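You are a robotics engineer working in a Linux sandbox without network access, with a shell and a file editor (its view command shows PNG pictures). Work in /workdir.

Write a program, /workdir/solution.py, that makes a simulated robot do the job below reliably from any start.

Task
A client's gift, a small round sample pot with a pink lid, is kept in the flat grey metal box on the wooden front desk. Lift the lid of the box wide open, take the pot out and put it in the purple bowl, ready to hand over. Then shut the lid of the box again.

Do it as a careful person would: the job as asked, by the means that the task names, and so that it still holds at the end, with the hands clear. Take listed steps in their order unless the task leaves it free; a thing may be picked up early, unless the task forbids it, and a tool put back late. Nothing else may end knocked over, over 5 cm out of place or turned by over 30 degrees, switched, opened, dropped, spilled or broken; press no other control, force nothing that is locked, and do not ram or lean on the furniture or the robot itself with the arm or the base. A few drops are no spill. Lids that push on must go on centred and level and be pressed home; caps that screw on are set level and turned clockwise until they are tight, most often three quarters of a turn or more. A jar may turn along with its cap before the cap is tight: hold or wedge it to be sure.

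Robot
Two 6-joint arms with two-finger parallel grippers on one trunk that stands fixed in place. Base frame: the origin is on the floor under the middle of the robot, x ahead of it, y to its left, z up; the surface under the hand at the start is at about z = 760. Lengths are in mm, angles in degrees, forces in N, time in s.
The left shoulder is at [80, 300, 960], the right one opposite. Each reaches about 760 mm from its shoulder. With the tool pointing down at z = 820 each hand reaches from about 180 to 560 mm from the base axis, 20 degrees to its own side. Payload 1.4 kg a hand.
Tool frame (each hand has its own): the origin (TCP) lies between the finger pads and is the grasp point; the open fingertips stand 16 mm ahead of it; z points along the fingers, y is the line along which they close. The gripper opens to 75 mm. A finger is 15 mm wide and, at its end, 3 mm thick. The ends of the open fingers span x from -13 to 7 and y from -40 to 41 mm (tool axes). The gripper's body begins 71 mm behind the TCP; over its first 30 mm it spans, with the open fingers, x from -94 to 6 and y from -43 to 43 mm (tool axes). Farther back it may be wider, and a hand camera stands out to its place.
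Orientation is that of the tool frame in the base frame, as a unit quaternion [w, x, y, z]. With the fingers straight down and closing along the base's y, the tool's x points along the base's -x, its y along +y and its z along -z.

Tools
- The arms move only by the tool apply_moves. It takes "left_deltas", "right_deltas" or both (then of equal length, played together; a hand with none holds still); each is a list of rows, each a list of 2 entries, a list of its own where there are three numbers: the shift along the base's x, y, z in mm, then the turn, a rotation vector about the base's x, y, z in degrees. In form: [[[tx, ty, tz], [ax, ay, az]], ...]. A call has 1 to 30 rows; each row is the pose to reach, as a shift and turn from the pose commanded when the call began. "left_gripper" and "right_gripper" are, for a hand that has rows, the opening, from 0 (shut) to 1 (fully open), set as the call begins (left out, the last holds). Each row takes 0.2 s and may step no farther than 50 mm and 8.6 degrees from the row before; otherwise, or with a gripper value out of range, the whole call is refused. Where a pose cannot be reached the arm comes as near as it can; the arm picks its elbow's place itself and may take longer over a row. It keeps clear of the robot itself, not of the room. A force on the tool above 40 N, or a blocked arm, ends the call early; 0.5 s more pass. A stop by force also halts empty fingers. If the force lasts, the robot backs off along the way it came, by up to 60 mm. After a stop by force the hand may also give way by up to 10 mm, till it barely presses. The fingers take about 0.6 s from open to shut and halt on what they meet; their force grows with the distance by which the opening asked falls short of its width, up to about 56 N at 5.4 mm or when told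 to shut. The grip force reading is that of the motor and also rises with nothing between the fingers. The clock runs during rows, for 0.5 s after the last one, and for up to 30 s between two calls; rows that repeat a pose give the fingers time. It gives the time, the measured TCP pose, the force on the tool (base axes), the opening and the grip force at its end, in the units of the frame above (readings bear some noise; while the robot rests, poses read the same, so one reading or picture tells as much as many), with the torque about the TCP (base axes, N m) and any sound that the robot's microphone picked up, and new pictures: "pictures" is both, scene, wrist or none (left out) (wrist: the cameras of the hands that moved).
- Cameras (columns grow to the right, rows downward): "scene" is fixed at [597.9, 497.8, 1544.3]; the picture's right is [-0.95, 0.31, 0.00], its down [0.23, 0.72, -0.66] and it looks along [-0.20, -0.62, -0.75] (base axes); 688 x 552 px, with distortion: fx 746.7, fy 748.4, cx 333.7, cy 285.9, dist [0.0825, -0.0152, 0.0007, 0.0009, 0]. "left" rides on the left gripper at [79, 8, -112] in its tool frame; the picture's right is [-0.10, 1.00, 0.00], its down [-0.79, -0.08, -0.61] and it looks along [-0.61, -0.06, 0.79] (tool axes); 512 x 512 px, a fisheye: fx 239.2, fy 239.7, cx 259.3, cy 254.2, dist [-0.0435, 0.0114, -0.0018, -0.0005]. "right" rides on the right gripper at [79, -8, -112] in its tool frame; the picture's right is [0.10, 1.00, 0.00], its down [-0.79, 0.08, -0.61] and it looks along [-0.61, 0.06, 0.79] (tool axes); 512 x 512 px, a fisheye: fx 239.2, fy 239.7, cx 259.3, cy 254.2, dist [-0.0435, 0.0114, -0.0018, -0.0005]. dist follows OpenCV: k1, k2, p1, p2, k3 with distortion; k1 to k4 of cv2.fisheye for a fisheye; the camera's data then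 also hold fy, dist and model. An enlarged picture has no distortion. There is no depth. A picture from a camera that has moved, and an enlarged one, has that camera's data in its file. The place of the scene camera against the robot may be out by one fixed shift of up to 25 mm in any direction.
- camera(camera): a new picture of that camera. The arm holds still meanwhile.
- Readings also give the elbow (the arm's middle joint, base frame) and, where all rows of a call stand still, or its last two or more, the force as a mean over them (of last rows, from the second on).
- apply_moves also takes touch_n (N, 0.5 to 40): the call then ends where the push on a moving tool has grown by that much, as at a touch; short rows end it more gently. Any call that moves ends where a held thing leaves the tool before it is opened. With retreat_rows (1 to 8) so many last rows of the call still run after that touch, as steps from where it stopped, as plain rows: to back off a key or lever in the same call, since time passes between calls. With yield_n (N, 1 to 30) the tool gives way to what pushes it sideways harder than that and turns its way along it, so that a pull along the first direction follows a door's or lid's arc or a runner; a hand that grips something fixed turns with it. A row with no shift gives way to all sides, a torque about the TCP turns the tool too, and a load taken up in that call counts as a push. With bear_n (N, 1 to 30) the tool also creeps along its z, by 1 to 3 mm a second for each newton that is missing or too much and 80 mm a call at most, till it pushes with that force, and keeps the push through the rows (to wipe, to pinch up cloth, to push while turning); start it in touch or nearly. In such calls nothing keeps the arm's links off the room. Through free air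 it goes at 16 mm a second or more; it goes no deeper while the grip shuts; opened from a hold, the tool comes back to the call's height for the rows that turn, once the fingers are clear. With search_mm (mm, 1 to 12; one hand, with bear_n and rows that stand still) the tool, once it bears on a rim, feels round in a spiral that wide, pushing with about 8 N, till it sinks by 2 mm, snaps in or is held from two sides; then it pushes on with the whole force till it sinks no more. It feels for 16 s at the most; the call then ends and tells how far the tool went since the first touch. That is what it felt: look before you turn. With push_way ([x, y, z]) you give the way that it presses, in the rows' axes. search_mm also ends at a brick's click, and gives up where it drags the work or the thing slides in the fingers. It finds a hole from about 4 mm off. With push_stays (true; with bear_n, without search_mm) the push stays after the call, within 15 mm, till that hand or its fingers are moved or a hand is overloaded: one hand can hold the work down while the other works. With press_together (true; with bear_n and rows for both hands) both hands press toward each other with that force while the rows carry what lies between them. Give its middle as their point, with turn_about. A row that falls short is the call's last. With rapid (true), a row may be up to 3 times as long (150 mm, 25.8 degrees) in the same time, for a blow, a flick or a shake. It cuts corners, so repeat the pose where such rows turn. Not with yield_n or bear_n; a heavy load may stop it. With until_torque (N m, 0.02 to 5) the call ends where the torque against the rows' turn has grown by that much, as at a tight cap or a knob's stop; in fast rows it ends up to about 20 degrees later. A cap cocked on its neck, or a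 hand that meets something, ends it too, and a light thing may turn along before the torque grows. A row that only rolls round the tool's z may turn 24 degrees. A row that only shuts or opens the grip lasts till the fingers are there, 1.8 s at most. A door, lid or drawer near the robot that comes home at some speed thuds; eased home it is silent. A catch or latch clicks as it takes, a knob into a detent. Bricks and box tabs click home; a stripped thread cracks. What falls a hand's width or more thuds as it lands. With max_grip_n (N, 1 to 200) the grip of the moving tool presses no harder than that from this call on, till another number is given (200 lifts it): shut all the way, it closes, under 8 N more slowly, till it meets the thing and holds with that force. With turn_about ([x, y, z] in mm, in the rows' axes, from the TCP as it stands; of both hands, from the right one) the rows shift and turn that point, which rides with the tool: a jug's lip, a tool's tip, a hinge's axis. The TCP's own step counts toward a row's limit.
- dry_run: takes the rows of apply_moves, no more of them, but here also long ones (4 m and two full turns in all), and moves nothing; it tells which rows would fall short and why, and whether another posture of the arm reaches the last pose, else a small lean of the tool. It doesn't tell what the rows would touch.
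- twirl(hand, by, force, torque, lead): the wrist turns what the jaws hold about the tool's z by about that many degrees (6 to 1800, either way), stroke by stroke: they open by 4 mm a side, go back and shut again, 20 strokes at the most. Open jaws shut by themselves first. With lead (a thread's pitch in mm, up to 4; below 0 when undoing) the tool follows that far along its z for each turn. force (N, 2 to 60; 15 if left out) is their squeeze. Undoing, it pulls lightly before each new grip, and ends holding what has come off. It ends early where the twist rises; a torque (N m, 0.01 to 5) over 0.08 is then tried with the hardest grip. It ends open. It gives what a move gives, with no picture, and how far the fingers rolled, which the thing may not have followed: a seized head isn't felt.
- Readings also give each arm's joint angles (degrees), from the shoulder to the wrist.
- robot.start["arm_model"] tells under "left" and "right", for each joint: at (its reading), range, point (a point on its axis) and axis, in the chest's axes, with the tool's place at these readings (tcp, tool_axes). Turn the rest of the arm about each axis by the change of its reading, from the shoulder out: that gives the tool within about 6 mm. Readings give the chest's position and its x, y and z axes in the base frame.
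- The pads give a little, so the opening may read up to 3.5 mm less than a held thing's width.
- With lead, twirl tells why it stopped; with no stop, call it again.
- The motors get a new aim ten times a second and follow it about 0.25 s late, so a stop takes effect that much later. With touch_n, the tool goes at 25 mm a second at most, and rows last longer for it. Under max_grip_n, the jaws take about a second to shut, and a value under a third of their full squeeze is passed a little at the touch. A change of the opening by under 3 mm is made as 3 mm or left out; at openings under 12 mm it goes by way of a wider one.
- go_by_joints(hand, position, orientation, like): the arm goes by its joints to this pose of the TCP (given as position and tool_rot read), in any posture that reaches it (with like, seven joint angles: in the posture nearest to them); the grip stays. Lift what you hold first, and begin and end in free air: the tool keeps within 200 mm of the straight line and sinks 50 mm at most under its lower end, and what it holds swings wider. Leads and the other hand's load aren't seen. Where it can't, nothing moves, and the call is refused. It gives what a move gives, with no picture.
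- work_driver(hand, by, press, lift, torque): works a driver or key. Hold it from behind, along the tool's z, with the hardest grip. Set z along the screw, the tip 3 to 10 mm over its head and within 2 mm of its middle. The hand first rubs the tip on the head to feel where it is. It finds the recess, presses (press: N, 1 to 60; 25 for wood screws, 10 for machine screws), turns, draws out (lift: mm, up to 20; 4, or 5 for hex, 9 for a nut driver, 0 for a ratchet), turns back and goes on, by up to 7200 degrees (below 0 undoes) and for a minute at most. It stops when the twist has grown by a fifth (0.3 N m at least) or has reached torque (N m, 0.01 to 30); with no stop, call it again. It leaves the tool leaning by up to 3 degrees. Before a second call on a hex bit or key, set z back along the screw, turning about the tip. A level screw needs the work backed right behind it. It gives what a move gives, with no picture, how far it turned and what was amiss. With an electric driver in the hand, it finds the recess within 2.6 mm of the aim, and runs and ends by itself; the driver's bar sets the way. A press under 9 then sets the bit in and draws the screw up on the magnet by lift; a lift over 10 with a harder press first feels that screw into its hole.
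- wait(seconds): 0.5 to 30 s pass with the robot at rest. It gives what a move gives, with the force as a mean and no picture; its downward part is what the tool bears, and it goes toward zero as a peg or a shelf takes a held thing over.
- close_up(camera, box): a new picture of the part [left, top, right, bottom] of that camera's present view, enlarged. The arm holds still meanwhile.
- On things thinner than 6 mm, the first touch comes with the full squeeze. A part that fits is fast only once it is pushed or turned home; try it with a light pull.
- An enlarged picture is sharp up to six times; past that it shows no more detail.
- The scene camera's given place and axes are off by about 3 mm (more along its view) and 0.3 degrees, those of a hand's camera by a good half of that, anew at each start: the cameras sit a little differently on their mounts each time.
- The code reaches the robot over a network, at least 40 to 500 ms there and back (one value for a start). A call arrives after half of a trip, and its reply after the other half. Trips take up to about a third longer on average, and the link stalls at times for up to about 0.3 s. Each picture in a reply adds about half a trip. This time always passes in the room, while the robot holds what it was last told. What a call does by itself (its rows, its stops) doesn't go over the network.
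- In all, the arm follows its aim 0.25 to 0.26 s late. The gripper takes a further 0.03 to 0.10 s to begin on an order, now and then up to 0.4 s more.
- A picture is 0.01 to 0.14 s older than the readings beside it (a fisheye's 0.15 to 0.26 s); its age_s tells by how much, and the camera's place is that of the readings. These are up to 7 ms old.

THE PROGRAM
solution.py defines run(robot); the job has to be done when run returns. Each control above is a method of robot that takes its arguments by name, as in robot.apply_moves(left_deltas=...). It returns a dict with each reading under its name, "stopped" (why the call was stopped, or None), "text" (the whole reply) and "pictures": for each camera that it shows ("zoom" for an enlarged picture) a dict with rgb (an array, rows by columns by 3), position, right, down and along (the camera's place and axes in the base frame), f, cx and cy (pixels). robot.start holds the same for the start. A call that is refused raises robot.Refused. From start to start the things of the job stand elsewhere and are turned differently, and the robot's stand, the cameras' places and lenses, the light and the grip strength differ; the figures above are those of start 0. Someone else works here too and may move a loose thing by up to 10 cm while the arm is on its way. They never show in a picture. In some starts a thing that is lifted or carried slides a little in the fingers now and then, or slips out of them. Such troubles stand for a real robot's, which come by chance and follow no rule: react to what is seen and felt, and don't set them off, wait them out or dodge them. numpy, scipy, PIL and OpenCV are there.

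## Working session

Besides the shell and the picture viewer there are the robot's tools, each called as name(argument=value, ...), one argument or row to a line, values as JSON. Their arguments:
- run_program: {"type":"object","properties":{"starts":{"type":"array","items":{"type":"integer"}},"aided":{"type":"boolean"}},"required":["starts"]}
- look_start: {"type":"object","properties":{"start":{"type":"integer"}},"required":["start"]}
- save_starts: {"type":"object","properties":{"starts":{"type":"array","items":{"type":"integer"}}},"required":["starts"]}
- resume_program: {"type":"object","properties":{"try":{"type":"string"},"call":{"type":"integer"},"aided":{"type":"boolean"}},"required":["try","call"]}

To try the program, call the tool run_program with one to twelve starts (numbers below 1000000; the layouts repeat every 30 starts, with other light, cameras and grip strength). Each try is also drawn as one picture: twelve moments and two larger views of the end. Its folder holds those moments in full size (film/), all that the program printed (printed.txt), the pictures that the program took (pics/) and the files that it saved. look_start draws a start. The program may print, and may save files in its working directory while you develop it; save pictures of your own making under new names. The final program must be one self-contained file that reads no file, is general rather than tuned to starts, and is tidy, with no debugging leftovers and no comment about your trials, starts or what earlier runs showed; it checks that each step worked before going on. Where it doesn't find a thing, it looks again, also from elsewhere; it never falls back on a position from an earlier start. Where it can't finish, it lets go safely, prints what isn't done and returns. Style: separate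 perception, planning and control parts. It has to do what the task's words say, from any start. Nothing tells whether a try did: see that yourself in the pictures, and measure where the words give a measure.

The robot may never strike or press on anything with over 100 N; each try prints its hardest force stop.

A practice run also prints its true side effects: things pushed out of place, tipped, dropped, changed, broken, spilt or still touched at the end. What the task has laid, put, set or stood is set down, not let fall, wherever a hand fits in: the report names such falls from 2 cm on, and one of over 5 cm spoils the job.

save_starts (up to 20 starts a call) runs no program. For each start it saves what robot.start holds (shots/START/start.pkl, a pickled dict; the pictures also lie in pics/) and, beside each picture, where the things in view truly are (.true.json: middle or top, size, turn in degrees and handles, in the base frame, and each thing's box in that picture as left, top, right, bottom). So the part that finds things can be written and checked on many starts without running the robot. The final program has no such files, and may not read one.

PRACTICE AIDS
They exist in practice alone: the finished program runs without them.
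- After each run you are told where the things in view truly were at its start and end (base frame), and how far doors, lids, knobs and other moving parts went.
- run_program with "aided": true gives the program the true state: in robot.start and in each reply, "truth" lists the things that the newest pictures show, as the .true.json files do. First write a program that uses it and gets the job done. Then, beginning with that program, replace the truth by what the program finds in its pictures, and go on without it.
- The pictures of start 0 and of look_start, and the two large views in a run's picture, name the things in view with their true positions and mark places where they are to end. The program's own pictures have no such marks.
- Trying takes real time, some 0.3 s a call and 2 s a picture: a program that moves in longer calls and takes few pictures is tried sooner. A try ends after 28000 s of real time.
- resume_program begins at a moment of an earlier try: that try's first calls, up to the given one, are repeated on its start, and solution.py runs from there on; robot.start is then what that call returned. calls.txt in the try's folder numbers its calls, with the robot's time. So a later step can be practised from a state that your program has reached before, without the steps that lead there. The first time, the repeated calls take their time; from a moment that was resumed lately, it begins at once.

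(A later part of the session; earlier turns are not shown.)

run_program(
  starts=[92,93,94,95,96,97,98,99,100,101],
  aided=false,
)

```text
start 92: the program ran to its end; ended at 278 s after 191 calls; force stops 0; side effects: none; picture: runs/043_start92/film.png
truly, at the start (base frame, mm): cash box lid middle [478.0, 121.0, 836.0], turned to -0.0 degrees (shut 0.0, open 105.0); mask bowl middle [406.0, -194.0, 788.0], turned 27.0 degrees; tube of hand cream middle [470.0, 350.0, 825.0], turned -100.0 degrees; gift card middle [370.0, -310.0, 760.0], turned -100.0 degrees; body tape measure middle [366.0, 350.0, 768.0], turned -180.0 degrees; receipt printer feed button middle [599.0, -325.0, 891.0], slid to -0.0 (shut 0.0, open 2.0); cash box middle [480.0, 121.0, 786.0], turned -90.0 degrees; card reader middle [484.0, 88.0, 804.0], turned 180.0 degrees; dust cloth middle [412.0, 548.0, 763.0], its own corners [[322.0, 660.0, 763.0], [299.0, 464.0, 764.0], [496.0, 440.0, 764.0], [519.0, 636.0, 764.0]], 100% lying open; receipt printer middle [670.0, -280.0, 824.0], turned -90.0 degrees; receipt printer paper lid middle [695.0, -280.0, 879.0], turned to -0.0 degrees (shut 0.0, open 95.0); front desk right top drawer middle [440.0, -450.0, 621.0], slid to 0.0 (shut 0.0, open 343.0); aroma diffuser power switch middle [575.0, -546.0, 786.0], turned to -7.0 degrees (shut -7.0, open 7.0); front desk left top drawer middle [440.0, 490.0, 621.0], slid to 0.0 (shut 0.0, open 343.0); aroma diffuser lid middle [653.0, -520.0, 879.0], turned to -0.0 degrees (shut 0.0, open 100.0); aroma diffuser middle [646.0, -520.0, 815.0], turned -90.0 degrees
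truly, at the end (base frame, mm): cash box lid middle [478.0, 123.0, 836.0], turned to -0.0 degrees (shut 0.0, open 105.0); sample pot of cream middle [402.0, -197.0, 773.0], turned 150.0 degrees; mask bowl middle [406.0, -194.0, 788.0], turned 26.0 degrees; tube of hand cream middle [470.0, 350.0, 825.0], turned -100.0 degrees; body tape measure middle [366.0, 350.0, 768.0], turned -180.0 degrees; gift card middle [370.0, -310.0, 760.0], turned -100.0 degrees; receipt printer feed button middle [599.0, -325.0, 891.0], slid to -0.0 (shut 0.0, open 2.0); dust cloth middle [412.0, 548.0, 763.0], its own corners [[322.0, 660.0, 763.0], [299.0, 464.0, 764.0], [496.0, 440.0, 764.0], [519.0, 636.0, 764.0]], 100% lying open; cash box middle [481.0, 123.0, 786.0], turned -90.0 degrees; receipt printer paper lid middle [695.0, -280.0, 879.0], turned to -0.0 degrees (shut 0.0, open 95.0); receipt printer middle [670.0, -280.0, 824.0], turned -90.0 degrees; aroma diffuser lid middle [653.0, -520.0, 879.0], turned to -0.0 degrees (shut 0.0, open 100.0); jar of night cream middle [696.0, 348.0, 1185.0], turned -75.0 degrees; tube of foot balm middle [683.0, -339.0, 1225.0], turned -85.0 degrees; jar of sugar scrub middle [698.0, 267.0, 1185.0], turned -74.0 degrees; aroma diffuser power switch middle [575.0, -546.0, 786.0], turned to -7.0 degrees (shut -7.0, open 7.0)
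truly, parts that move: cash box lid turns from 0 (shut) to 105 (open) degrees: -0 at the start, -0 to 105 on the way, -0 at the end; receipt printer feed button slides from 0 (shut) to 2 (open) mm: -0 at the start, -0 to -0 on the way, -0 at the end; receipt printer paper lid turns from 0 (shut) to 95 (open) degrees: -0 at the start, -0 to -0 on the way, -0 at the end; front desk right top drawer slides from 0 (shut) to 343 (open) mm: 0 at the start, 0 to 0 on the way, 0 at the end; aroma diffuser power switch turns from -7 (shut) to 7 (open) degrees: -7 at the start, -7 to -7 on the way, -7 at the end; front desk left top drawer slides from 0 (shut) to 343 (open) mm: 0 at the start, 0 to 0 on the way, 0 at the end; aroma diffuser lid turns from 0 (shut) to 100 (open) degrees: -0 at the start, -0 to -0 on the way, -0 at the end; card reader five key slides from 0 (shut) to 2 (open) mm: -0 at the start, -0 to -0 on the way, -0 at the end

start 93: the program ran to its end; ended at 278 s after 185 calls; force stops 0; side effects: none; picture: runs/043_start93/film.png
truly, at the start (base frame, mm): cash box lid middle [528.0, 121.0, 836.0], turned to -0.0 degrees (shut 0.0, open 105.0); mask bowl middle [471.0, -179.0, 788.0], turned -21.0 degrees; gift card middle [420.0, -310.0, 760.0], turned -100.0 degrees; body tape measure middle [416.0, 350.0, 768.0], turned -180.0 degrees; tube of hand cream middle [520.0, 350.0, 825.0], turned -100.0 degrees; cash box middle [530.0, 121.0, 786.0], turned -90.0 degrees; receipt printer feed button middle [649.0, -325.0, 891.0], slid to -0.0 (shut 0.0, open 2.0); card reader middle [534.0, 88.0, 804.0], turned 180.0 degrees; dust cloth middle [462.0, 548.0, 763.0], its own corners [[372.0, 660.0, 763.0], [349.0, 464.0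, 764.0], [546.0, 440.0, 764.0], [569.0, 636.0, 764.0]], 100% lying open; front desk right top drawer middle [490.0, -450.0, 621.0], slid to 0.0 (shut 0.0, open 343.0); receipt printer middle [720.0, -280.0, 824.0], turned -90.0 degrees; front desk left top drawer middle [490.0, 490.0, 621.0], slid to 0.0 (shut 0.0, open 343.0); aroma diffuser power switch middle [625.0, -546.0, 786.0], turned to -7.0 degrees (shut -7.0, open 7.0); receipt printer paper lid middle [745.0, -280.0, 879.0], turned to -0.0 degrees (shut 0.0, open 95.0); aroma diffuser lid middle [703.0, -520.0, 879.0], turned to -0.0 degrees (shut 0.0, open 100.0); aroma diffuser middle [696.0, -520.0, 815.0], turned -90.0 degrees
truly, at the end (base frame, mm): cash box lid middle [529.0, 123.0, 836.0], turned to -0.0 degrees (shut 0.0, open 105.0); sample pot of cream middle [467.0, -179.0, 773.0], turned 156.0 degrees; mask bowl middle [471.0, -179.0, 788.0], turned -21.0 degrees; body tape measure middle [416.0, 350.0, 768.0], turned -180.0 degrees; tube of hand cream middle [520.0, 350.0, 825.0], turned -100.0 degrees; gift card middle [420.0, -310.0, 760.0], turned -100.0 degrees; receipt printer feed button middle [649.0, -325.0, 891.0], slid to -0.0 (shut 0.0, open 2.0); dust cloth middle [462.0, 548.0, 763.0], its own corners [[372.0, 660.0, 763.0], [349.0, 464.0, 764.0], [546.0, 440.0, 764.0], [569.0, 636.0, 764.0]], 100% lying open; cash box middle [531.0, 123.0, 786.0], turned -90.0 degrees; receipt printer paper lid middle [745.0, -280.0, 879.0], turned to -0.0 degrees (shut 0.0, open 95.0); receipt printer middle [720.0, -280.0, 824.0], turned -90.0 degrees; aroma diffuser power switch middle [625.0, -546.0, 786.0], turned to -7.0 degrees (shut -7.0, open 7.0); aroma diffuser lid middle [703.0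, -520.0, 879.0], turned to -0.0 degrees (shut 0.0, open 100.0); jar of night cream middle [746.0, 348.0, 1185.0], turned -75.0 degrees; tube of foot balm middle [733.0, -339.0, 1225.0], turned -85.0 degrees; front desk right top drawer middle [490.0, -450.0, 621.0], slid to 0.0 (shut 0.0, open 343.0)
truly, parts that move: cash box lid turns from 0 (shut) to 105 (open) degrees: -0 at the start, -0 to 105 on the way, -0 at the end; receipt printer feed button slides from 0 (shut) to 2 (open) mm: -0 at the start, -0 to -0 on the way, -0 at the end; front desk right top drawer slides from 0 (shut) to 343 (open) mm: 0 at the start, 0 to 0 on the way, 0 at the end; front desk left top drawer slides from 0 (shut) to 343 (open) mm: 0 at the start, 0 to 0 on the way, 0 at the end; aroma diffuser power switch turns from -7 (shut) to 7 (open) degrees: -7 at the start, -7 to -7 on the way, -7 at the end; receipt printer paper lid turns from 0 (shut) to 95 (open) degrees: -0 at the start, -0 to -0 on the way, -0 at the end; aroma diffuser lid turns from 0 (shut) to 100 (open) degrees: -0 at the start, -0 to -0 on the way, -0 at the end; card reader enter key slides from 0 (shut) to 2 (open) mm: -0 at the start, -0 to -0 on the way, -0 at the end

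start 94: the program ran to its end; ended at 281 s after 196 calls; force stops 0; side effects: none; picture: runs/043_start94/film.png
truly, at the start (base frame, mm): cash box lid middle [528.0, 121.0, 836.0], turned to -0.0 degrees (shut 0.0, open 105.0); mask bowl middle [467.0, -97.0, 788.0], turned 163.0 degrees; gift card middle [420.0, -310.0, 760.0], turned -100.0 degrees; body tape measure middle [416.0, 350.0, 768.0], turned -180.0 degrees; tube of hand cream middle [520.0, 350.0, 825.0], turned -100.0 degrees; cash box middle [530.0, 121.0, 786.0], turned -90.0 degrees; receipt printer feed button middle [649.0, -325.0, 891.0], slid to -0.0 (shut 0.0, open 2.0); card reader middle [534.0, 88.0, 804.0], turned 180.0 degrees; dust cloth middle [462.0, 548.0, 763.0], its own corners [[372.0, 660.0, 763.0], [349.0, 464.0, 764.0], [546.0, 440.0, 764.0], [569.0, 636.0, 764.0]], 100% lying open; front desk right top drawer middle [490.0, -450.0, 621.0], slid to 0.0 (shut 0.0, open 343.0); receipt printer middle [720.0, -280.0, 824.0], turned -90.0 degrees; receipt printer paper lid middle [745.0, -280.0, 879.0], turned to -0.0 degrees (shut 0.0, open 95.0); aroma diffuser power switch middle [625.0, -546.0, 786.0], turned to -7.0 degrees (shut -7.0, open 7.0); aroma diffuser lid middle [703.0, -520.0, 879.0], turned to -0.0 degrees (shut 0.0, open 100.0); aroma diffuser middle [696.0, -520.0, 815.0], turned -90.0 degrees; tissue box middle [770.0, 320.0, 796.0], turned -88.0 degrees
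truly, at the end (base frame, mm): cash box lid middle [528.0, 124.0, 836.0], turned to -0.0 degrees (shut 0.0, open 105.0); sample pot of cream middle [468.0, -99.0, 773.0], turned 172.0 degrees; mask bowl middle [467.0, -97.0, 788.0], turned 163.0 degrees; tube of hand cream middle [520.0, 350.0, 825.0], turned -100.0 degrees; body tape measure middle [416.0, 350.0, 768.0], turned -180.0 degrees; gift card middle [420.0, -310.0, 760.0], turned -100.0 degrees; receipt printer feed button middle [649.0, -325.0, 891.0], slid to -0.0 (shut 0.0, open 2.0); cash box middle [530.0, 124.0, 786.0], turned -91.0 degrees; dust cloth middle [462.0, 548.0, 763.0], its own corners [[372.0, 660.0, 763.0], [349.0, 464.0, 764.0], [546.0, 440.0, 764.0], [569.0, 636.0, 764.0]], 100% lying open; receipt printer paper lid middle [745.0, -280.0, 879.0], turned to -0.0 degrees (shut 0.0, open 95.0); receipt printer middle [720.0, -280.0, 824.0], turned -90.0 degrees; jar of night cream middle [746.0, 348.0, 1185.0], turned -75.0 degrees; jar of sugar scrub middle [748.0, 267.0, 1185.0], turned -74.0 degrees; aroma diffuser power switch middle [625.0, -546.0, 786.0], turned to -7.0 degrees (shut -7.0, open 7.0); lid of the jar of night cream middle [746.0, 348.0, 1208.0], turned -75.0 degrees; aroma diffuser lid middle [703.0, -520.0, 879.0], turned to -0.0 degrees (shut 0.0, open 100.0)
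truly, parts that move: cash box lid turns from 0 (shut) to 105 (open) degrees: -0 at the start, -0 to 105 on the way, -0 at the end; receipt printer feed button slides from 0 (shut) to 2 (open) mm: -0 at the start, -0 to -0 on the way, -0 at the end; front desk right top drawer slides from 0 (shut) to 343 (open) mm: 0 at the start, 0 to 0 on the way, 0 at the end; receipt printer paper lid turns from 0 (shut) to 95 (open) degrees: -0 at the start, -0 to -0 on the way, -0 at the end; aroma diffuser power switch turns from -7 (shut) to 7 (open) degrees: -7 at the start, -7 to -7 on the way, -7 at the end; aroma diffuser lid turns from 0 (shut) to 100 (open) degrees: -0 at the start, -0 to -0 on the way, -0 at the end; front desk left top drawer slides from 0 (shut) to 343 (open) mm: 0 at the start, 0 to 0 on the way, 0 at the end; card reader five key slides from 0 (shut) to 2 (open) mm: -0 at the start, -0 to -0 on the way, -0 at the end

start 95: the program ran to its end; ended at 278 s after 193 calls; force stops 0; side effects: none; picture: runs/043_start95/film.png
truly, at the start (base frame, mm): cash box lid middle [528.0, 71.0, 836.0], turned to -0.0 degrees (shut 0.0, open 105.0); mask bowl middle [422.0, -177.0, 788.0], turned -180.0 degrees; body tape measure middle [416.0, 300.0, 768.0], turned -180.0 degrees; gift card middle [420.0, -360.0, 760.0], turned -100.0 degrees; tube of hand cream middle [520.0, 300.0, 825.0], turned -100.0 degrees; dust cloth middle [462.0, 498.0, 763.0], its own corners [[372.0, 610.0, 763.0], [349.0, 414.0, 764.0], [546.0, 390.0, 764.0], [569.0, 586.0, 764.0]], 100% lying open; receipt printer feed button middle [649.0, -375.0, 891.0], slid to -0.0 (shut 0.0, open 2.0); cash box middle [530.0, 71.0, 786.0], turned -90.0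 degrees; card reader middle [534.0, 38.0, 804.0], turned 180.0 degrees; receipt printer middle [720.0, -330.0, 824.0], turned -90.0 degrees; receipt printer paper lid middle [745.0, -330.0, 879.0], turned to -0.0 degrees (shut 0.0, open 95.0); aroma diffuser power switch middle [625.0, -596.0, 786.0], turned to -7.0 degrees (shut -7.0, open 7.0); tissue box middle [770.0, 270.0, 796.0], turned -88.0 degrees; aroma diffuser lid middle [703.0, -570.0, 879.0], turned to -0.0 degrees (shut 0.0, open 100.0); aroma diffuser middle [696.0, -570.0, 815.0], turned -90.0 degrees
truly, at the end (base frame, mm): cash box lid middle [528.0, 74.0, 836.0], turned to -0.0 degrees (shut 0.0, open 105.0); sample pot of cream middle [421.0, -178.0, 773.0], turned 163.0 degrees; mask bowl middle [422.0, -177.0, 788.0], turned -180.0 degrees; tube of hand cream middle [520.0, 300.0, 825.0], turned -100.0 degrees; body tape measure middle [416.0, 300.0, 768.0], turned -180.0 degrees; gift card middle [420.0, -360.0, 760.0], turned -100.0 degrees; dust cloth middle [462.0, 498.0, 763.0], its own corners [[372.0, 610.0, 763.0], [349.0, 414.0, 764.0], [546.0, 390.0, 764.0], [569.0, 586.0, 764.0]], 100% lying open; cash box middle [530.0, 74.0, 786.0], turned -91.0 degrees; receipt printer paper lid middle [745.0, -330.0, 879.0], turned to -0.0 degrees (shut 0.0, open 95.0); receipt printer middle [720.0, -330.0, 824.0], turned -90.0 degrees; jar of night cream middle [746.0, 298.0, 1185.0], turned -75.0 degrees; tube of sun cream middle [732.0, -256.0, 1225.0], turned -92.0 degrees; jar of night cream middle [747.0, 378.0, 1185.0], turned -83.0 degrees; front desk left top drawer middle [490.0, 440.0, 621.0], slid to 0.0 (shut 0.0, open 343.0); tube of foot balm middle [733.0, -389.0, 1225.0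], turned -85.0 degrees; lid of the jar of night cream middle [746.0, 298.0, 1208.0], turned -75.0 degrees
truly, parts that move: cash box lid turns from 0 (shut) to 105 (open) degrees: -0 at the start, -0 to 105 on the way, -0 at the end; receipt printer feed button slides from 0 (shut) to 2 (open) mm: -0 at the start, -0 to -0 on the way, -0 at the end; receipt printer paper lid turns from 0 (shut) to 95 (open) degrees: -0 at the start, -0 to -0 on the way, -0 at the end; aroma diffuser power switch turns from -7 (shut) to 7 (open) degrees: -7 at the start, -7 to -7 on the way, -7 at the end; aroma diffuser lid turns from 0 (shut) to 100 (open) degrees: -0 at the start, -0 to -0 on the way, -0 at the end; front desk right top drawer slides from 0 (shut) to 343 (open) mm: 0 at the start, 0 to 0 on the way, 0 at the end; front desk left top drawer slides from 0 (shut) to 343 (open) mm: 0 at the start, 0 to 0 on the way, 0 at the end; card reader enter key slides from 0 (shut) to 2 (open) mm: -0 at the start, -0 to -0 on the way, -0 at the end

start 96: the program ran to its end; ended at 243 s after 186 calls; force stops 0; side effects: none; picture: runs/043_start96/film.png
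truly, at the start (base frame, mm): cash box lid middle [528.0, 121.0, 836.0], turned to -0.0 degrees (shut 0.0, open 105.0); mask bowl middle [451.0, -134.0, 788.0], turned -169.0 degrees; gift card middle [420.0, -310.0, 760.0], turned -100.0 degrees; body tape measure middle [416.0, 350.0, 768.0], turned -180.0 degrees; tube of hand cream middle [520.0, 350.0, 825.0], turned -100.0 degrees; cash box middle [530.0, 121.0, 786.0], turned -90.0 degrees; receipt printer feed button middle [649.0, -325.0, 891.0], slid to -0.0 (shut 0.0, open 2.0); card reader middle [534.0, 88.0, 804.0], turned 180.0 degrees; dust cloth middle [462.0, 548.0, 763.0], its own corners [[372.0, 660.0, 763.0], [349.0, 464.0, 764.0], [546.0, 440.0, 764.0], [569.0, 636.0, 764.0]], 100% lying open; receipt printer middle [720.0, -280.0, 824.0], turned -90.0 degrees; front desk left top drawer middle [490.0, 490.0, 621.0], slid to 0.0 (shut 0.0, open 343.0); receipt printer paper lid middle [745.0, -280.0, 879.0], turned to -0.0 degrees (shut 0.0, open 95.0); aroma diffuser power switch middle [625.0, -546.0, 786.0], turned to -7.0 degrees (shut -7.0, open 7.0); aroma diffuser lid middle [703.0, -520.0, 879.0], turned to -0.0 degrees (shut 0.0, open 100.0); aroma diffuser middle [696.0, -520.0, 815.0], turned -90.0 degrees; tissue box middle [770.0, 320.0, 796.0], turned -88.0 degrees
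truly, at the end (base frame, mm): cash box lid middle [528.0, 124.0, 836.0], turned to -0.0 degrees (shut 0.0, open 105.0); sample pot of cream middle [446.0, -137.0, 773.0], turned 160.0 degrees; mask bowl middle [451.0, -134.0, 788.0], turned -169.0 degrees; body tape measure middle [416.0, 350.0, 768.0], turned -180.0 degrees; tube of hand cream middle [520.0, 350.0, 825.0], turned -100.0 degrees; gift card middle [420.0, -310.0, 760.0], turned -100.0 degrees; receipt printer feed button middle [649.0, -325.0, 891.0], slid to -0.0 (shut 0.0, open 2.0); dust cloth middle [462.0, 548.0, 763.0], its own corners [[372.0, 660.0, 763.0], [349.0, 464.0, 764.0], [546.0, 440.0, 764.0], [569.0, 636.0, 764.0]], 100% lying open; cash box middle [531.0, 124.0, 786.0], turned -91.0 degrees; receipt printer paper lid middle [745.0, -280.0, 879.0], turned to -0.0 degrees (shut 0.0, open 95.0); receipt printer middle [720.0, -280.0, 824.0], turned -90.0 degrees; aroma diffuser power switch middle [625.0, -546.0, 786.0], turned to -7.0 degrees (shut -7.0, open 7.0); aroma diffuser lid middle [703.0, -520.0, 879.0], turned to -0.0 degrees (shut 0.0, open 100.0); tube of foot balm middle [733.0, -339.0, 1225.0], turned -85.0 degrees; jar of night cream middle [746.0, 348.0, 1185.0], turned -75.0 degrees; tube of sun cream middle [732.0, -206.0, 1225.0], turned -92.0 degrees
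truly, parts that move: cash box lid turns from 0 (shut) to 105 (open) degrees: -0 at the start, -0 to 105 on the way, -0 at the end; receipt printer feed button slides from 0 (shut) to 2 (open) mm: -0 at the start, -0 to -0 on the way, -0 at the end; front desk left top drawer slides from 0 (shut) to 343 (open) mm: 0 at the start, 0 to 0 on the way, 0 at the end; receipt printer paper lid turns from 0 (shut) to 95 (open) degrees: -0 at the start, -0 to -0 on the way, -0 at the end; aroma diffuser power switch turns from -7 (shut) to 7 (open) degrees: -7 at the start, -7 to -7 on the way, -7 at the end; aroma diffuser lid turns from 0 (shut) to 100 (open) degrees: -0 at the start, -0 to -0 on the way, -0 at the end; front desk right top drawer slides from 0 (shut) to 343 (open) mm: 0 at the start, 0 to 0 on the way, 0 at the end; card reader enter key slides from 0 (shut) to 2 (open) mm: -0 at the start, -0 to -0 on the way, -0 at the end

start 97: the program ran to its end; ended at 293 s after 197 calls; force stops 0; side effects: none; picture: runs/043_start97/film.png
truly, at the start (base frame, mm): cash box lid middle [578.0, 121.0, 836.0], turned to -0.0 degrees (shut 0.0, open 105.0); mask bowl middle [495.0, -171.0, 788.0], turned 52.0 degrees; gift card middle [470.0, -310.0, 760.0], turned -100.0 degrees; body tape measure middle [466.0, 350.0, 768.0], turned -180.0 degrees; tube of hand cream middle [570.0, 350.0, 825.0], turned -100.0 degrees; cash box middle [580.0, 121.0, 786.0], turned -90.0 degrees; receipt printer feed button middle [699.0, -325.0, 891.0], slid to -0.0 (shut 0.0, open 2.0); dust cloth middle [512.0, 548.0, 763.0], its own corners [[422.0, 660.0, 763.0], [399.0, 464.0, 764.0], [596.0, 440.0, 764.0], [619.0, 636.0, 764.0]], 100%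 lying open; card reader middle [584.0, 88.0, 804.0], turned 180.0 degrees; front desk right top drawer middle [540.0, -450.0, 621.0], slid to 0.0 (shut 0.0, open 343.0); front desk left top drawer middle [540.0, 490.0, 621.0], slid to 0.0 (shut 0.0, open 343.0); receipt printer middle [770.0, -280.0, 824.0], turned -90.0 degrees; aroma diffuser power switch middle [675.0, -546.0, 786.0], turned to -7.0 degrees (shut -7.0, open 7.0); receipt printer paper lid middle [795.0, -280.0, 879.0], turned to -0.0 degrees (shut 0.0, open 95.0); aroma diffuser lid middle [753.0, -520.0, 879.0], turned to -0.0 degrees (shut 0.0, open 100.0); aroma diffuser middle [746.0, -520.0, 815.0], turned -90.0 degrees
truly, at the end (base frame, mm): cash box lid middle [579.0, 123.0, 836.0], turned to -0.0 degrees (shut 0.0, open 105.0); sample pot of cream middle [493.0, -172.0, 773.0], turned 136.0 degrees; mask bowl middle [495.0, -171.0, 788.0], turned 52.0 degrees; body tape measure middle [466.0, 350.0, 768.0], turned -180.0 degrees; gift card middle [470.0, -310.0, 760.0], turned -100.0 degrees; tube of hand cream middle [570.0, 350.0, 825.0], turned -100.0 degrees; receipt printer feed button middle [699.0, -325.0, 891.0], slid to -0.0 (shut 0.0, open 2.0); dust cloth middle [512.0, 548.0, 763.0], its own corners [[422.0, 660.0, 763.0], [399.0, 464.0, 764.0], [596.0, 440.0, 764.0], [619.0, 636.0, 764.0]], 100% lying open; cash box middle [581.0, 123.0, 786.0], turned -90.0 degrees; receipt printer middle [770.0, -280.0, 824.0], turned -90.0 degrees; receipt printer paper lid middle [795.0, -280.0, 879.0], turned to -0.0 degrees (shut 0.0, open 95.0); front desk right top drawer middle [540.0, -450.0, 621.0], slid to 0.0 (shut 0.0, open 343.0); aroma diffuser power switch middle [675.0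, -546.0, 786.0], turned to -7.0 degrees (shut -7.0, open 7.0); front desk left top drawer middle [540.0, 490.0, 621.0], slid to 0.0 (shut 0.0, open 343.0)
truly, parts that move: cash box lid turns from 0 (shut) to 105 (open) degrees: -0 at the start, -0 to 105 on the way, -0 at the end; receipt printer feed button slides from 0 (shut) to 2 (open) mm: -0 at the start, -0 to -0 on the way, -0 at the end; front desk right top drawer slides from 0 (shut) to 343 (open) mm: 0 at the start, 0 to 0 on the way, 0 at the end; front desk left top drawer slides from 0 (shut) to 343 (open) mm: 0 at the start, 0 to 0 on the way, 0 at the end; aroma diffuser power switch turns from -7 (shut) to 7 (open) degrees: -7 at the start, -7 to -7 on the way, -7 at the end; receipt printer paper lid turns from 0 (shut) to 95 (open) degrees: -0 at the start, -0 to -0 on the way, -0 at the end; aroma diffuser lid turns from 0 (shut) to 100 (open) degrees: -0 at the start, -0 to -0 on the way, -0 at the end; card reader five key slides from 0 (shut) to 2 (open) mm: -0 at the start, -0 to -0 on the way, -0 at the end

start 98: the program ran to its end; ended at 349 s after 228 calls; force stops 0; side effects: none; picture: runs/043_start98/film.png
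truly, at the start (base frame, mm): cash box lid middle [478.0, 171.0, 836.0], turned to -0.0 degrees (shut 0.0, open 105.0); mask bowl middle [380.0, -139.0, 788.0], turned -57.0 degrees; gift card middle [370.0, -260.0, 760.0], turned -100.0 degrees; tube of hand cream middle [470.0, 400.0, 825.0], turned -100.0 degrees; body tape measure middle [366.0, 400.0, 768.0], turned -180.0 degrees; cash box middle [480.0, 171.0, 786.0], turned -90.0 degrees; receipt printer feed button middle [599.0, -275.0, 891.0], slid to -0.0 (shut 0.0, open 2.0); card reader middle [484.0, 138.0, 804.0], turned 180.0 degrees; aroma diffuser power switch middle [575.0, -496.0, 786.0], turned to -7.0 degrees (shut -7.0, open 7.0); receipt printer middle [670.0, -230.0, 824.0], turned -90.0 degrees; aroma diffuser lid middle [653.0, -470.0, 879.0], turned to -0.0 degrees (shut 0.0, open 100.0); receipt printer paper lid middle [695.0, -230.0, 879.0], turned to -0.0 degrees (shut 0.0, open 95.0); aroma diffuser middle [646.0, -470.0, 815.0], turned -90.0 degrees; dust cloth middle [412.0, 598.0, 763.0], its own corners [[322.0, 710.0, 763.0], [299.0, 514.0, 764.0], [496.0, 490.0, 764.0], [519.0, 686.0, 764.0]], 100% lying open; tissue box middle [720.0, 370.0, 796.0], turned -88.0 degrees
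truly, at the end (base frame, mm): cash box lid middle [478.0, 174.0, 836.0], turned to -0.0 degrees (shut 0.0, open 105.0); sample pot of cream middle [376.0, -142.0, 773.0], turned 158.0 degrees; mask bowl middle [380.0, -139.0, 788.0], turned -57.0 degrees; tube of hand cream middle [470.0, 400.0, 825.0], turned -100.0 degrees; body tape measure middle [366.0, 400.0, 768.0], turned -180.0 degrees; receipt printer feed button middle [599.0, -275.0, 891.0], slid to -0.0 (shut 0.0, open 2.0); gift card middle [370.0, -260.0, 760.0], turned -100.0 degrees; cash box middle [481.0, 174.0, 786.0], turned -91.0 degrees; aroma diffuser lid middle [653.0, -470.0, 879.0], turned to -0.0 degrees (shut 0.0, open 100.0); receipt printer paper lid middle [695.0, -230.0, 879.0], turned to -0.0 degrees (shut 0.0, open 95.0); receipt printer middle [670.0, -230.0, 824.0], turned -90.0 degrees; aroma diffuser power switch middle [575.0, -496.0, 786.0], turned to -7.0 degrees (shut -7.0, open 7.0); dust cloth middle [412.0, 598.0, 763.0], its own corners [[322.0, 710.0, 763.0], [299.0, 514.0, 764.0], [496.0, 490.0, 764.0], [519.0, 686.0, 764.0]], 100% lying open; jar of sugar scrub middle [698.0, 317.0, 1185.0], turned -74.0 degrees; tube of foot balm middle [683.0, -289.0, 1225.0], turned -85.0 degrees; jar of night cream middle [696.0, 398.0, 1185.0], turned -75.0 degrees
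truly, parts that move: cash box lid turns from 0 (shut) to 105 (open) degrees: -0 at the start, -0 to 105 on the way, -0 at the end; receipt printer feed button slides from 0 (shut) to 2 (open) mm: -0 at the start, -0 to -0 on the way, -0 at the end; aroma diffuser power switch turns from -7 (shut) to 7 (open) degrees: -7 at the start, -7 to -7 on the way, -7 at the end; aroma diffuser lid turns from 0 (shut) to 100 (open) degrees: -0 at the start, -0 to -0 on the way, -0 at the end; receipt printer paper lid turns from 0 (shut) to 95 (open) degrees: -0 at the start, -0 to -0 on the way, -0 at the end; front desk right top drawer slides from 0 (shut) to 343 (open) mm: 0 at the start, 0 to 0 on the way, 0 at the end; front desk left top drawer slides from 0 (shut) to 343 (open) mm: 0 at the start, 0 to 0 on the way, 0 at the end; card reader five key slides from 0 (shut) to 2 (open) mm: -0 at the start, -0 to -0 on the way, -0 at the end
Trouble: a hand lost its hold at the catch

start 99: the program ran to its end; ended at 573 s after 436 calls; force stops 0; side effects: none; picture: runs/043_start99/film.png
truly, at the start (base frame, mm): cash box lid middle [478.0, 121.0, 836.0], turned to -0.0 degrees (shut 0.0, open 105.0); mask bowl middle [490.0, -210.0, 788.0], turned -16.0 degrees; tube of hand cream middle [470.0, 350.0, 825.0], turned -100.0 degrees; gift card middle [370.0, -310.0, 760.0], turned -100.0 degrees; body tape measure middle [366.0, 350.0, 768.0], turned -180.0 degrees; receipt printer feed button middle [599.0, -325.0, 891.0], slid to -0.0 (shut 0.0, open 2.0); cash box middle [480.0, 121.0, 786.0], turned -90.0 degrees; card reader middle [484.0, 88.0, 804.0], turned 180.0 degrees; dust cloth middle [412.0, 548.0, 763.0], its own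 corners [[322.0, 660.0, 763.0], [299.0, 464.0, 764.0], [496.0, 440.0, 764.0], [519.0, 636.0, 764.0]], 100% lying open; receipt printer middle [670.0, -280.0, 824.0], turned -90.0 degrees; receipt printer paper lid middle [695.0, -280.0, 879.0], turned to -0.0 degrees (shut 0.0, open 95.0); aroma diffuser power switch middle [575.0, -546.0, 786.0], turned to -7.0 degrees (shut -7.0, open 7.0); aroma diffuser lid middle [653.0, -520.0, 879.0], turned to -0.0 degrees (shut 0.0, open 100.0); tissue box middle [720.0, 320.0, 796.0], turned -88.0 degrees; aroma diffuser middle [646.0, -520.0, 815.0], turned -90.0 degrees; jar of sugar scrub middle [697.0, 186.0, 1185.0], turned -78.0 degrees
truly, at the end (base frame, mm): cash box lid middle [478.0, 123.0, 836.0], turned to -0.0 degrees (shut 0.0, open 105.0); sample pot of cream middle [523.0, -20.0, 775.0], turned -45.0 degrees; mask bowl middle [490.0, -210.0, 788.0], turned -16.0 degrees; tube of hand cream middle [470.0, 350.0, 825.0], turned -100.0 degrees; body tape measure middle [366.0, 350.0, 768.0], turned -180.0 degrees; gift card middle [370.0, -310.0, 760.0], turned -100.0 degrees; receipt printer feed button middle [599.0, -325.0, 891.0], slid to -0.0 (shut 0.0, open 2.0); cash box middle [480.0, 123.0, 786.0], turned -90.0 degrees; dust cloth middle [412.0, 548.0, 763.0], its own corners [[322.0, 660.0, 763.0], [299.0, 464.0, 764.0], [496.0, 440.0, 764.0], [519.0, 636.0, 764.0]], 100% lying open; card reader middle [483.0, 91.0, 799.0], turned 179.0 degrees; receipt printer paper lid middle [695.0, -280.0, 879.0], turned to -0.0 degrees (shut 0.0, open 95.0); receipt printer middle [670.0, -280.0, 824.0], turned -90.0 degrees; jar of night cream middle [696.0, 348.0, 1185.0], turned -75.0 degrees; jar of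 sugar scrub middle [698.0, 267.0, 1185.0], turned -74.0 degrees; lid of the jar of night cream middle [696.0, 348.0, 1208.0], turned -75.0 degrees; tube of foot balm middle [683.0, -339.0, 1225.0], turned -85.0 degrees
truly, parts that move: cash box lid turns from 0 (shut) to 105 (open) degrees: -0 at the start, -0 to 105 on the way, -0 at the end; receipt printer feed button slides from 0 (shut) to 2 (open) mm: -0 at the start, -0 to -0 on the way, -0 at the end; receipt printer paper lid turns from 0 (shut) to 95 (open) degrees: -0 at the start, -0 to -0 on the way, -0 at the end; aroma diffuser power switch turns from -7 (shut) to 7 (open) degrees: -7 at the start, -7 to -7 on the way, -7 at the end; aroma diffuser lid turns from 0 (shut) to 100 (open) degrees: -0 at the start, -0 to -0 on the way, -0 at the end; front desk right top drawer slides from 0 (shut) to 343 (open) mm: 0 at the start, 0 to 0 on the way, 0 at the end; front desk left top drawer slides from 0 (shut) to 343 (open) mm: 0 at the start, 0 to 0 on the way, 0 at the end; card reader five key slides from 0 (shut) to 2 (open) mm: -0 at the start, -0 to -0 on the way, -0 at the end
Trouble: the pot slipped out of the fingers
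Trouble: the hand can't get at the pot
Trouble: the hand can't get at the pot
Trouble: the hand can't get at the pot
Trouble: the hand can't get at the pot
Trouble: the hand can't get at the pot
Not done: the pot isn't in the bowl.

start 100: the program ran to its end; ended at 283 s after 194 calls; force stops 0; side effects: none; picture: runs/043_start100/film.png
truly, at the start (base frame, mm): cash box lid middle [578.0, 71.0, 836.0], turned to -0.0 degrees (shut 0.0, open 105.0); mask bowl middle [556.0, -183.0, 788.0], turned 68.0 degrees; body tape measure middle [466.0, 300.0, 768.0], turned -180.0 degrees; gift card middle [470.0, -360.0, 760.0], turned -100.0 degrees; tube of hand cream middle [570.0, 300.0, 825.0], turned -100.0 degrees; dust cloth middle [512.0, 498.0, 763.0], its own corners [[422.0, 610.0, 763.0], [399.0, 414.0, 764.0], [596.0, 390.0, 764.0], [619.0, 586.0, 764.0]], 100% lying open; receipt printer feed button middle [699.0, -375.0, 891.0], slid to -0.0 (shut 0.0, open 2.0); cash box middle [580.0, 71.0, 786.0], turned -90.0 degrees; front desk left top drawer middle [540.0, 440.0, 621.0], slid to 0.0 (shut 0.0, open 343.0); card reader middle [584.0, 38.0, 804.0], turned 180.0 degrees; front desk right top drawer middle [540.0, -500.0, 621.0], slid to 0.0 (shut 0.0, open 343.0); receipt printer middle [770.0, -330.0, 824.0], turned -90.0 degrees; receipt printer paper lid middle [795.0, -330.0, 879.0], turned to -0.0 degrees (shut 0.0, open 95.0); aroma diffuser power switch middle [675.0, -596.0, 786.0], turned to -7.0 degrees (shut -7.0, open 7.0); tissue box middle [820.0, 270.0, 796.0], turned -88.0 degrees; aroma diffuser lid middle [753.0, -570.0, 879.0], turned to -0.0 degrees (shut 0.0, open 100.0)
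truly, at the end (base frame, mm): cash box lid middle [577.0, 73.0, 836.0], turned to -0.0 degrees (shut 0.0, open 105.0); sample pot of cream middle [552.0, -183.0, 773.0], turned 152.0 degrees; mask bowl middle [556.0, -183.0, 788.0], turned 68.0 degrees; body tape measure middle [466.0, 300.0, 768.0], turned -180.0 degrees; gift card middle [470.0, -360.0, 760.0], turned -100.0 degrees; tube of hand cream middle [570.0, 300.0, 825.0], turned -100.0 degrees; dust cloth middle [512.0, 498.0, 763.0], its own corners [[422.0, 610.0, 763.0], [399.0, 414.0, 764.0], [596.0, 390.0, 764.0], [619.0, 586.0, 764.0]], 100% lying open; receipt printer feed button middle [699.0, -375.0, 891.0], slid to -0.0 (shut 0.0, open 2.0); cash box middle [580.0, 73.0, 786.0], turned -91.0 degrees; receipt printer middle [770.0, -330.0, 824.0], turned -90.0 degrees; receipt printer paper lid middle [795.0, -330.0, 879.0], turned to -0.0 degrees (shut 0.0, open 95.0); front desk left top drawer middle [540.0, 440.0, 621.0], slid to 0.0 (shut 0.0, open 343.0)
truly, parts that move: cash box lid turns from 0 (shut) to 105 (open) degrees: -0 at the start, -0 to 105 on the way, -0 at the end; receipt printer feed button slides from 0 (shut) to 2 (open) mm: -0 at the start, -0 to -0 on the way, -0 at the end; front desk left top drawer slides from 0 (shut) to 343 (open) mm: 0 at the start, 0 to 0 on the way, 0 at the end; front desk right top drawer slides from 0 (shut) to 343 (open) mm: 0 at the start, 0 to 0 on the way, 0 at the end; receipt printer paper lid turns from 0 (shut) to 95 (open) degrees: -0 at the start, -0 to -0 on the way, -0 at the end; aroma diffuser power switch turns from -7 (shut) to 7 (open) degrees: -7 at the start, -7 to -7 on the way, -7 at the end; aroma diffuser lid turns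 from 0 (shut) to 100 (open) degrees: -0 at the start, -0 to -0 on the way, -0 at the end; card reader five key slides from 0 (shut) to 2 (open) mm: -0 at the start, -0 to -0 on the way, -0 at the end

start 101: the program ran to its end; ended at 313 s after 179 calls; force stops 0; side effects: none; picture: runs/043_start101/film.png
truly, at the start (base frame, mm): cash box lid middle [578.0, 121.0, 836.0], turned to -0.0 degrees (shut 0.0, open 105.0); mask bowl middle [542.0, -210.0, 788.0], turned 1.0 degrees; gift card middle [470.0, -310.0, 760.0], turned -100.0 degrees; body tape measure middle [466.0, 350.0, 768.0], turned -180.0 degrees; tube of hand cream middle [570.0, 350.0, 825.0], turned -100.0 degrees; cash box middle [580.0, 121.0, 786.0], turned -90.0 degrees; dust cloth middle [512.0, 548.0, 763.0], its own corners [[422.0, 660.0, 763.0], [399.0, 464.0, 764.0], [596.0, 440.0, 764.0], [619.0, 636.0, 764.0]], 100% lying open; receipt printer feed button middle [699.0, -325.0, 891.0], slid to -0.0 (shut 0.0, open 2.0); card reader middle [584.0, 88.0, 804.0], turned 180.0 degrees; front desk right top drawer middle [540.0, -450.0, 621.0], slid to 0.0 (shut 0.0, open 343.0); front desk left top drawer middle [540.0, 490.0, 621.0], slid to 0.0 (shut 0.0, open 343.0); receipt printer middle [770.0, -280.0, 824.0], turned -90.0 degrees; aroma diffuser power switch middle [675.0, -546.0, 786.0], turned to -7.0 degrees (shut -7.0, open 7.0); receipt printer paper lid middle [795.0, -280.0, 879.0], turned to -0.0 degrees (shut 0.0, open 95.0); aroma diffuser lid middle [753.0, -520.0, 879.0], turned to -0.0 degrees (shut 0.0, open 100.0); aroma diffuser middle [746.0, -520.0, 815.0], turned -90.0 degrees
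truly, at the end (base frame, mm): cash box lid middle [579.0, 123.0, 836.0], turned to -0.0 degrees (shut 0.0, open 105.0); sample pot of cream middle [539.0, -210.0, 773.0], turned 156.0 degrees; mask bowl middle [542.0, -210.0, 788.0], turned 1.0 degrees; body tape measure middle [466.0, 350.0, 768.0], turned -180.0 degrees; gift card middle [470.0, -310.0, 760.0], turned -100.0 degrees; tube of hand cream middle [570.0, 350.0, 825.0], turned -100.0 degrees; receipt printer feed button middle [699.0, -325.0, 891.0], slid to -0.0 (shut 0.0, open 2.0); dust cloth middle [512.0, 548.0, 763.0], its own corners [[422.0, 660.0, 763.0], [399.0, 464.0, 764.0], [596.0, 440.0, 764.0], [619.0, 636.0, 764.0]], 100% lying open; cash box middle [581.0, 123.0, 786.0], turned -90.0 degrees; receipt printer middle [770.0, -280.0, 824.0], turned -90.0 degrees; receipt printer paper lid middle [795.0, -280.0, 879.0], turned to -0.0 degrees (shut 0.0, open 95.0); front desk right top drawer middle [540.0, -450.0, 621.0], slid to 0.0 (shut 0.0, open 343.0); aroma diffuser power switch middle [675.0, -546.0, 786.0], turned to -7.0 degrees (shut -7.0, open 7.0); front desk left top drawer middle [540.0, 490.0, 621.0], slid to 0.0 (shut 0.0, open 343.0); jar of night cream middle [796.0, 348.0, 1185.0], turned -75.0 degrees; aroma diffuser lid middle [753.0, -520.0, 879.0], turned to -0.0 degrees (shut 0.0, open 100.0)
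truly, parts that move: cash box lid turns from 0 (shut) to 105 (open) degrees: -0 at the start, -0 to 105 on the way, -0 at the end; receipt printer feed button slides from 0 (shut) to 2 (open) mm: -0 at the start, -0 to -0 on the way, -0 at the end; front desk right top drawer slides from 0 (shut) to 343 (open) mm: 0 at the start, 0 to 0 on the way, 0 at the end; front desk left top drawer slides from 0 (shut) to 343 (open) mm: 0 at the start, 0 to 0 on the way, 0 at the end; aroma diffuser power switch turns from -7 (shut) to 7 (open) degrees: -7 at the start, -7 to -7 on the way, -7 at the end; receipt printer paper lid turns from 0 (shut) to 95 (open) degrees: -0 at the start, -0 to -0 on the way, -0 at the end; aroma diffuser lid turns from 0 (shut) to 100 (open) degrees: -0 at the start, -0 to -0 on the way, -0 at the end; card reader enter key slides from 0 (shut) to 2 (open) mm: -0 at the start, -0 to -0 on the way, -0 at the end
```

View /workdir/runs/043_start99/film.png

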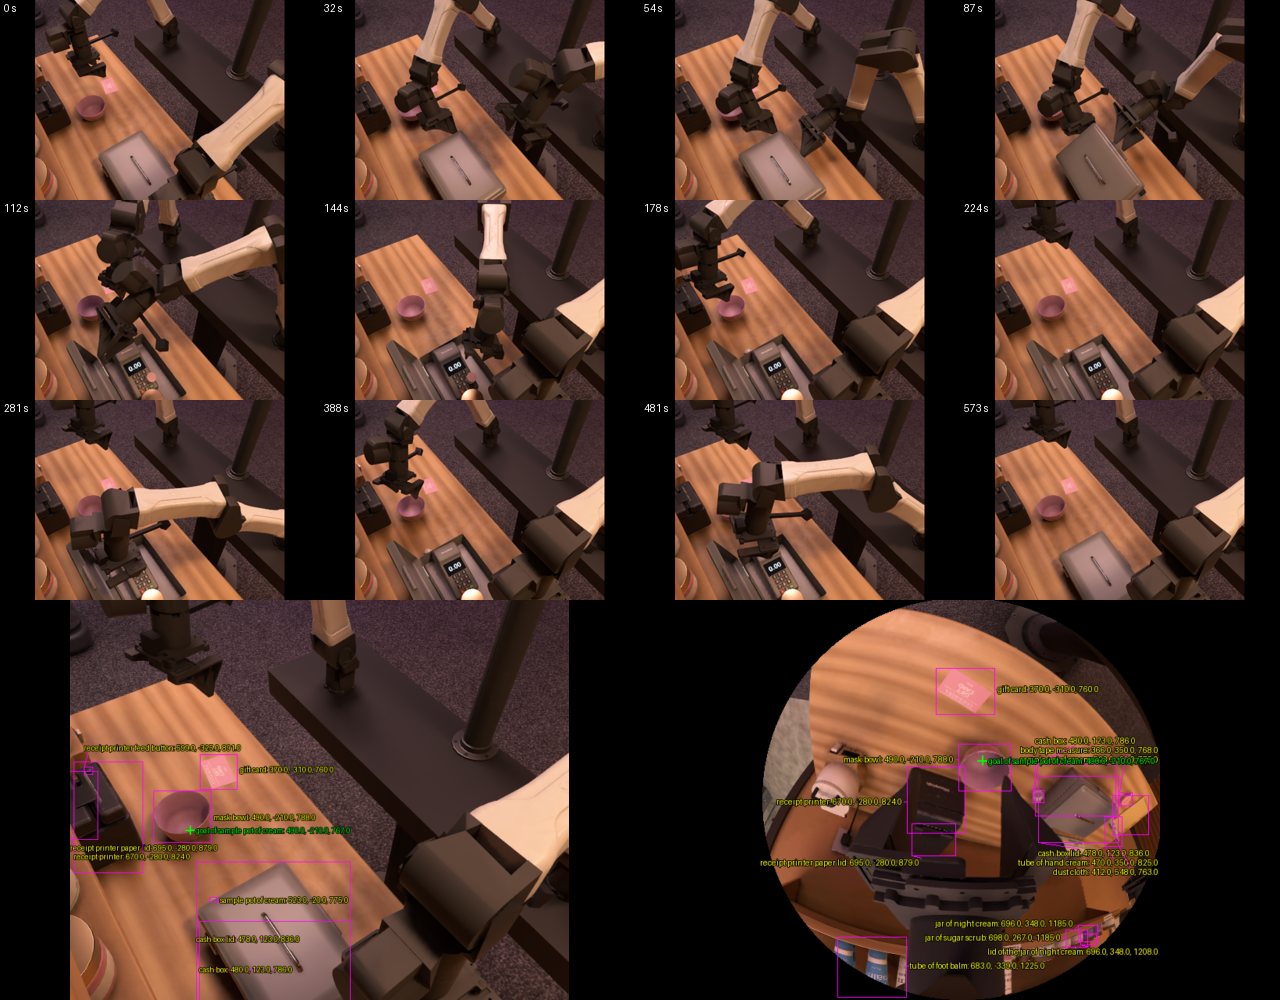

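```bash
cd /workdir && cat runs/043_start99/printed.txt && ls runs/043_start99 runs/043_start99/pics | head -150 && ls src dev && cat dev/mk.sh
```

```text
Trouble: the pot slipped out of the fingers
Trouble: the hand can't get at the pot
Trouble: the hand can't get at the pot
Trouble: the hand can't get at the pot
Trouble: the hand can't get at the pot
Trouble: the hand can't get at the pot
Not done: the pot isn't in the bowl.
runs/043_start99:
calls.txt
film
film.png
pics
printed.txt
solution.py

runs/043_start99/pics:
000_left.json
000_left.png
000_right.json
000_right.png
000_scene.json
000_scene.png
004_left.json
004_left.png
008_left.json
008_left.png
011_left.json
011_left.png
017_right.json
017_right.png
022_right.json
022_right.png
035_left.json
035_left.png
041_left.json
041_left.png
084_left.json
084_left.png
112_left.json
112_left.png
117_left.json
117_left.png
120_left.json
120_left.png
121_zoom.json
121_zoom.png
126_right.json
126_right.png
129_right.json
129_right.png
132_right.json
132_right.png
135_right.json
135_right.png
136_zoom.json
136_zoom.png
140_right.json
140_right.png
142_zoom.json
142_zoom.png
163_right.json
163_right.png
164_zoom.json
164_zoom.png
167_right.json
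167_right.png
168_zoom.json
168_zoom.png
173_left.json
173_left.png
176_left.json
176_left.png
177_zoom.json
177_zoom.png
178_zoom.json
178_zoom.png
179_zoom.json
179_zoom.png
180_zoom.json
180_zoom.png
182_zoom.json
182_zoom.png
185_left.json
185_left.png
186_zoom.json
186_zoom.png
187_zoom.json
187_zoom.png
188_zoom.json
188_zoom.png
189_zoom.json
189_zoom.png
190_zoom.json
190_zoom.png
194_left.json
194_left.png
195_zoom.json
195_zoom.png
196_zoom.json
196_zoom.png
197_zoom.json
197_zoom.png
198_zoom.json
198_zoom.png
199_zoom.json
199_zoom.png
204_right.json
204_right.png
205_zoom.json
205_zoom.png
206_zoom.json
206_zoom.png
209_right.json
209_right.png
211_right.json
211_right.png
221_right.json
221_right.png
222_zoom.json
222_zoom.png
226_right.json
226_right.png
227_zoom.json
227_zoom.png
231_left.json
231_left.png
234_left.json
234_left.png
235_zoom.json
235_zoom.png
236_zoom.json
236_zoom.png
238_zoom.json
238_zoom.png
239_zoom.json
239_zoom.png
240_zoom.json
240_zoom.png
243_left.json
243_left.png
244_zoom.json
244_zoom.png
245_zoom.json
245_zoom.png
246_zoom.json
246_zoom.png
247_zoom.json
247_zoom.png
248_zoom.json
248_zoom.png
249_zoom.json
249_zoom.png
253_left.json
253_left.png
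254_zoom.json
254_zoom.png
255_zoom.json
dev:
a.png
ba.npy
ba.py
bench.pkl
bench.py
bench_make.py
e1.py
e10.py
e11.py
e12.py
e13.py
e14.py
e15.py
e16.py
e17.py
e18.py
e19.py
e2.py
e20.py
e21.py
e22.py
e3.py
e4.py
e5.py
e6.py
e7.py
e8.py
e9.py
env.py
err.pkl
fit_err.py
fitbox.py
fr.py
grid.py
kin.py
lib0.py
lib1.py
lib2.py
m1.png
m2.png
mk.sh
mont.py
o1.txt
o2.txt
out.txt
ov.py
potfeat.pkl
potfit.py
potneg.py
potseq.py
probe.py
prof.py
q.py
reach.py
reach2.py
reach3.py
rp.py
search2.py
search3.py
show.py
slide.py
stiff.py
sum.sh
t1.py
tab.py
tr.py
vA.py
vB.py
vC.py
wrap.py

src:
00_head.py
10_geometry.py
15_kinematics.py
20_view.py
25_edges.py
30_box.py
35_things.py
40_survey.py
50_plans.py
60_arm.py
70_job.py
#!/bin/bash
# dev/mk.sh [extra]: sources + logging (+ an experiment) -> solution.py;  dev/mk.sh final: sources only
cd /workdir
if [ "$1" = final ]; then cat src/[0-9]*.py > solution.py; else cat src/[0-9]*.py ${1:+dev/$1.py} dev/wrap.py > solution.py; fi
python3 -m py_compile solution.py && echo ok
```

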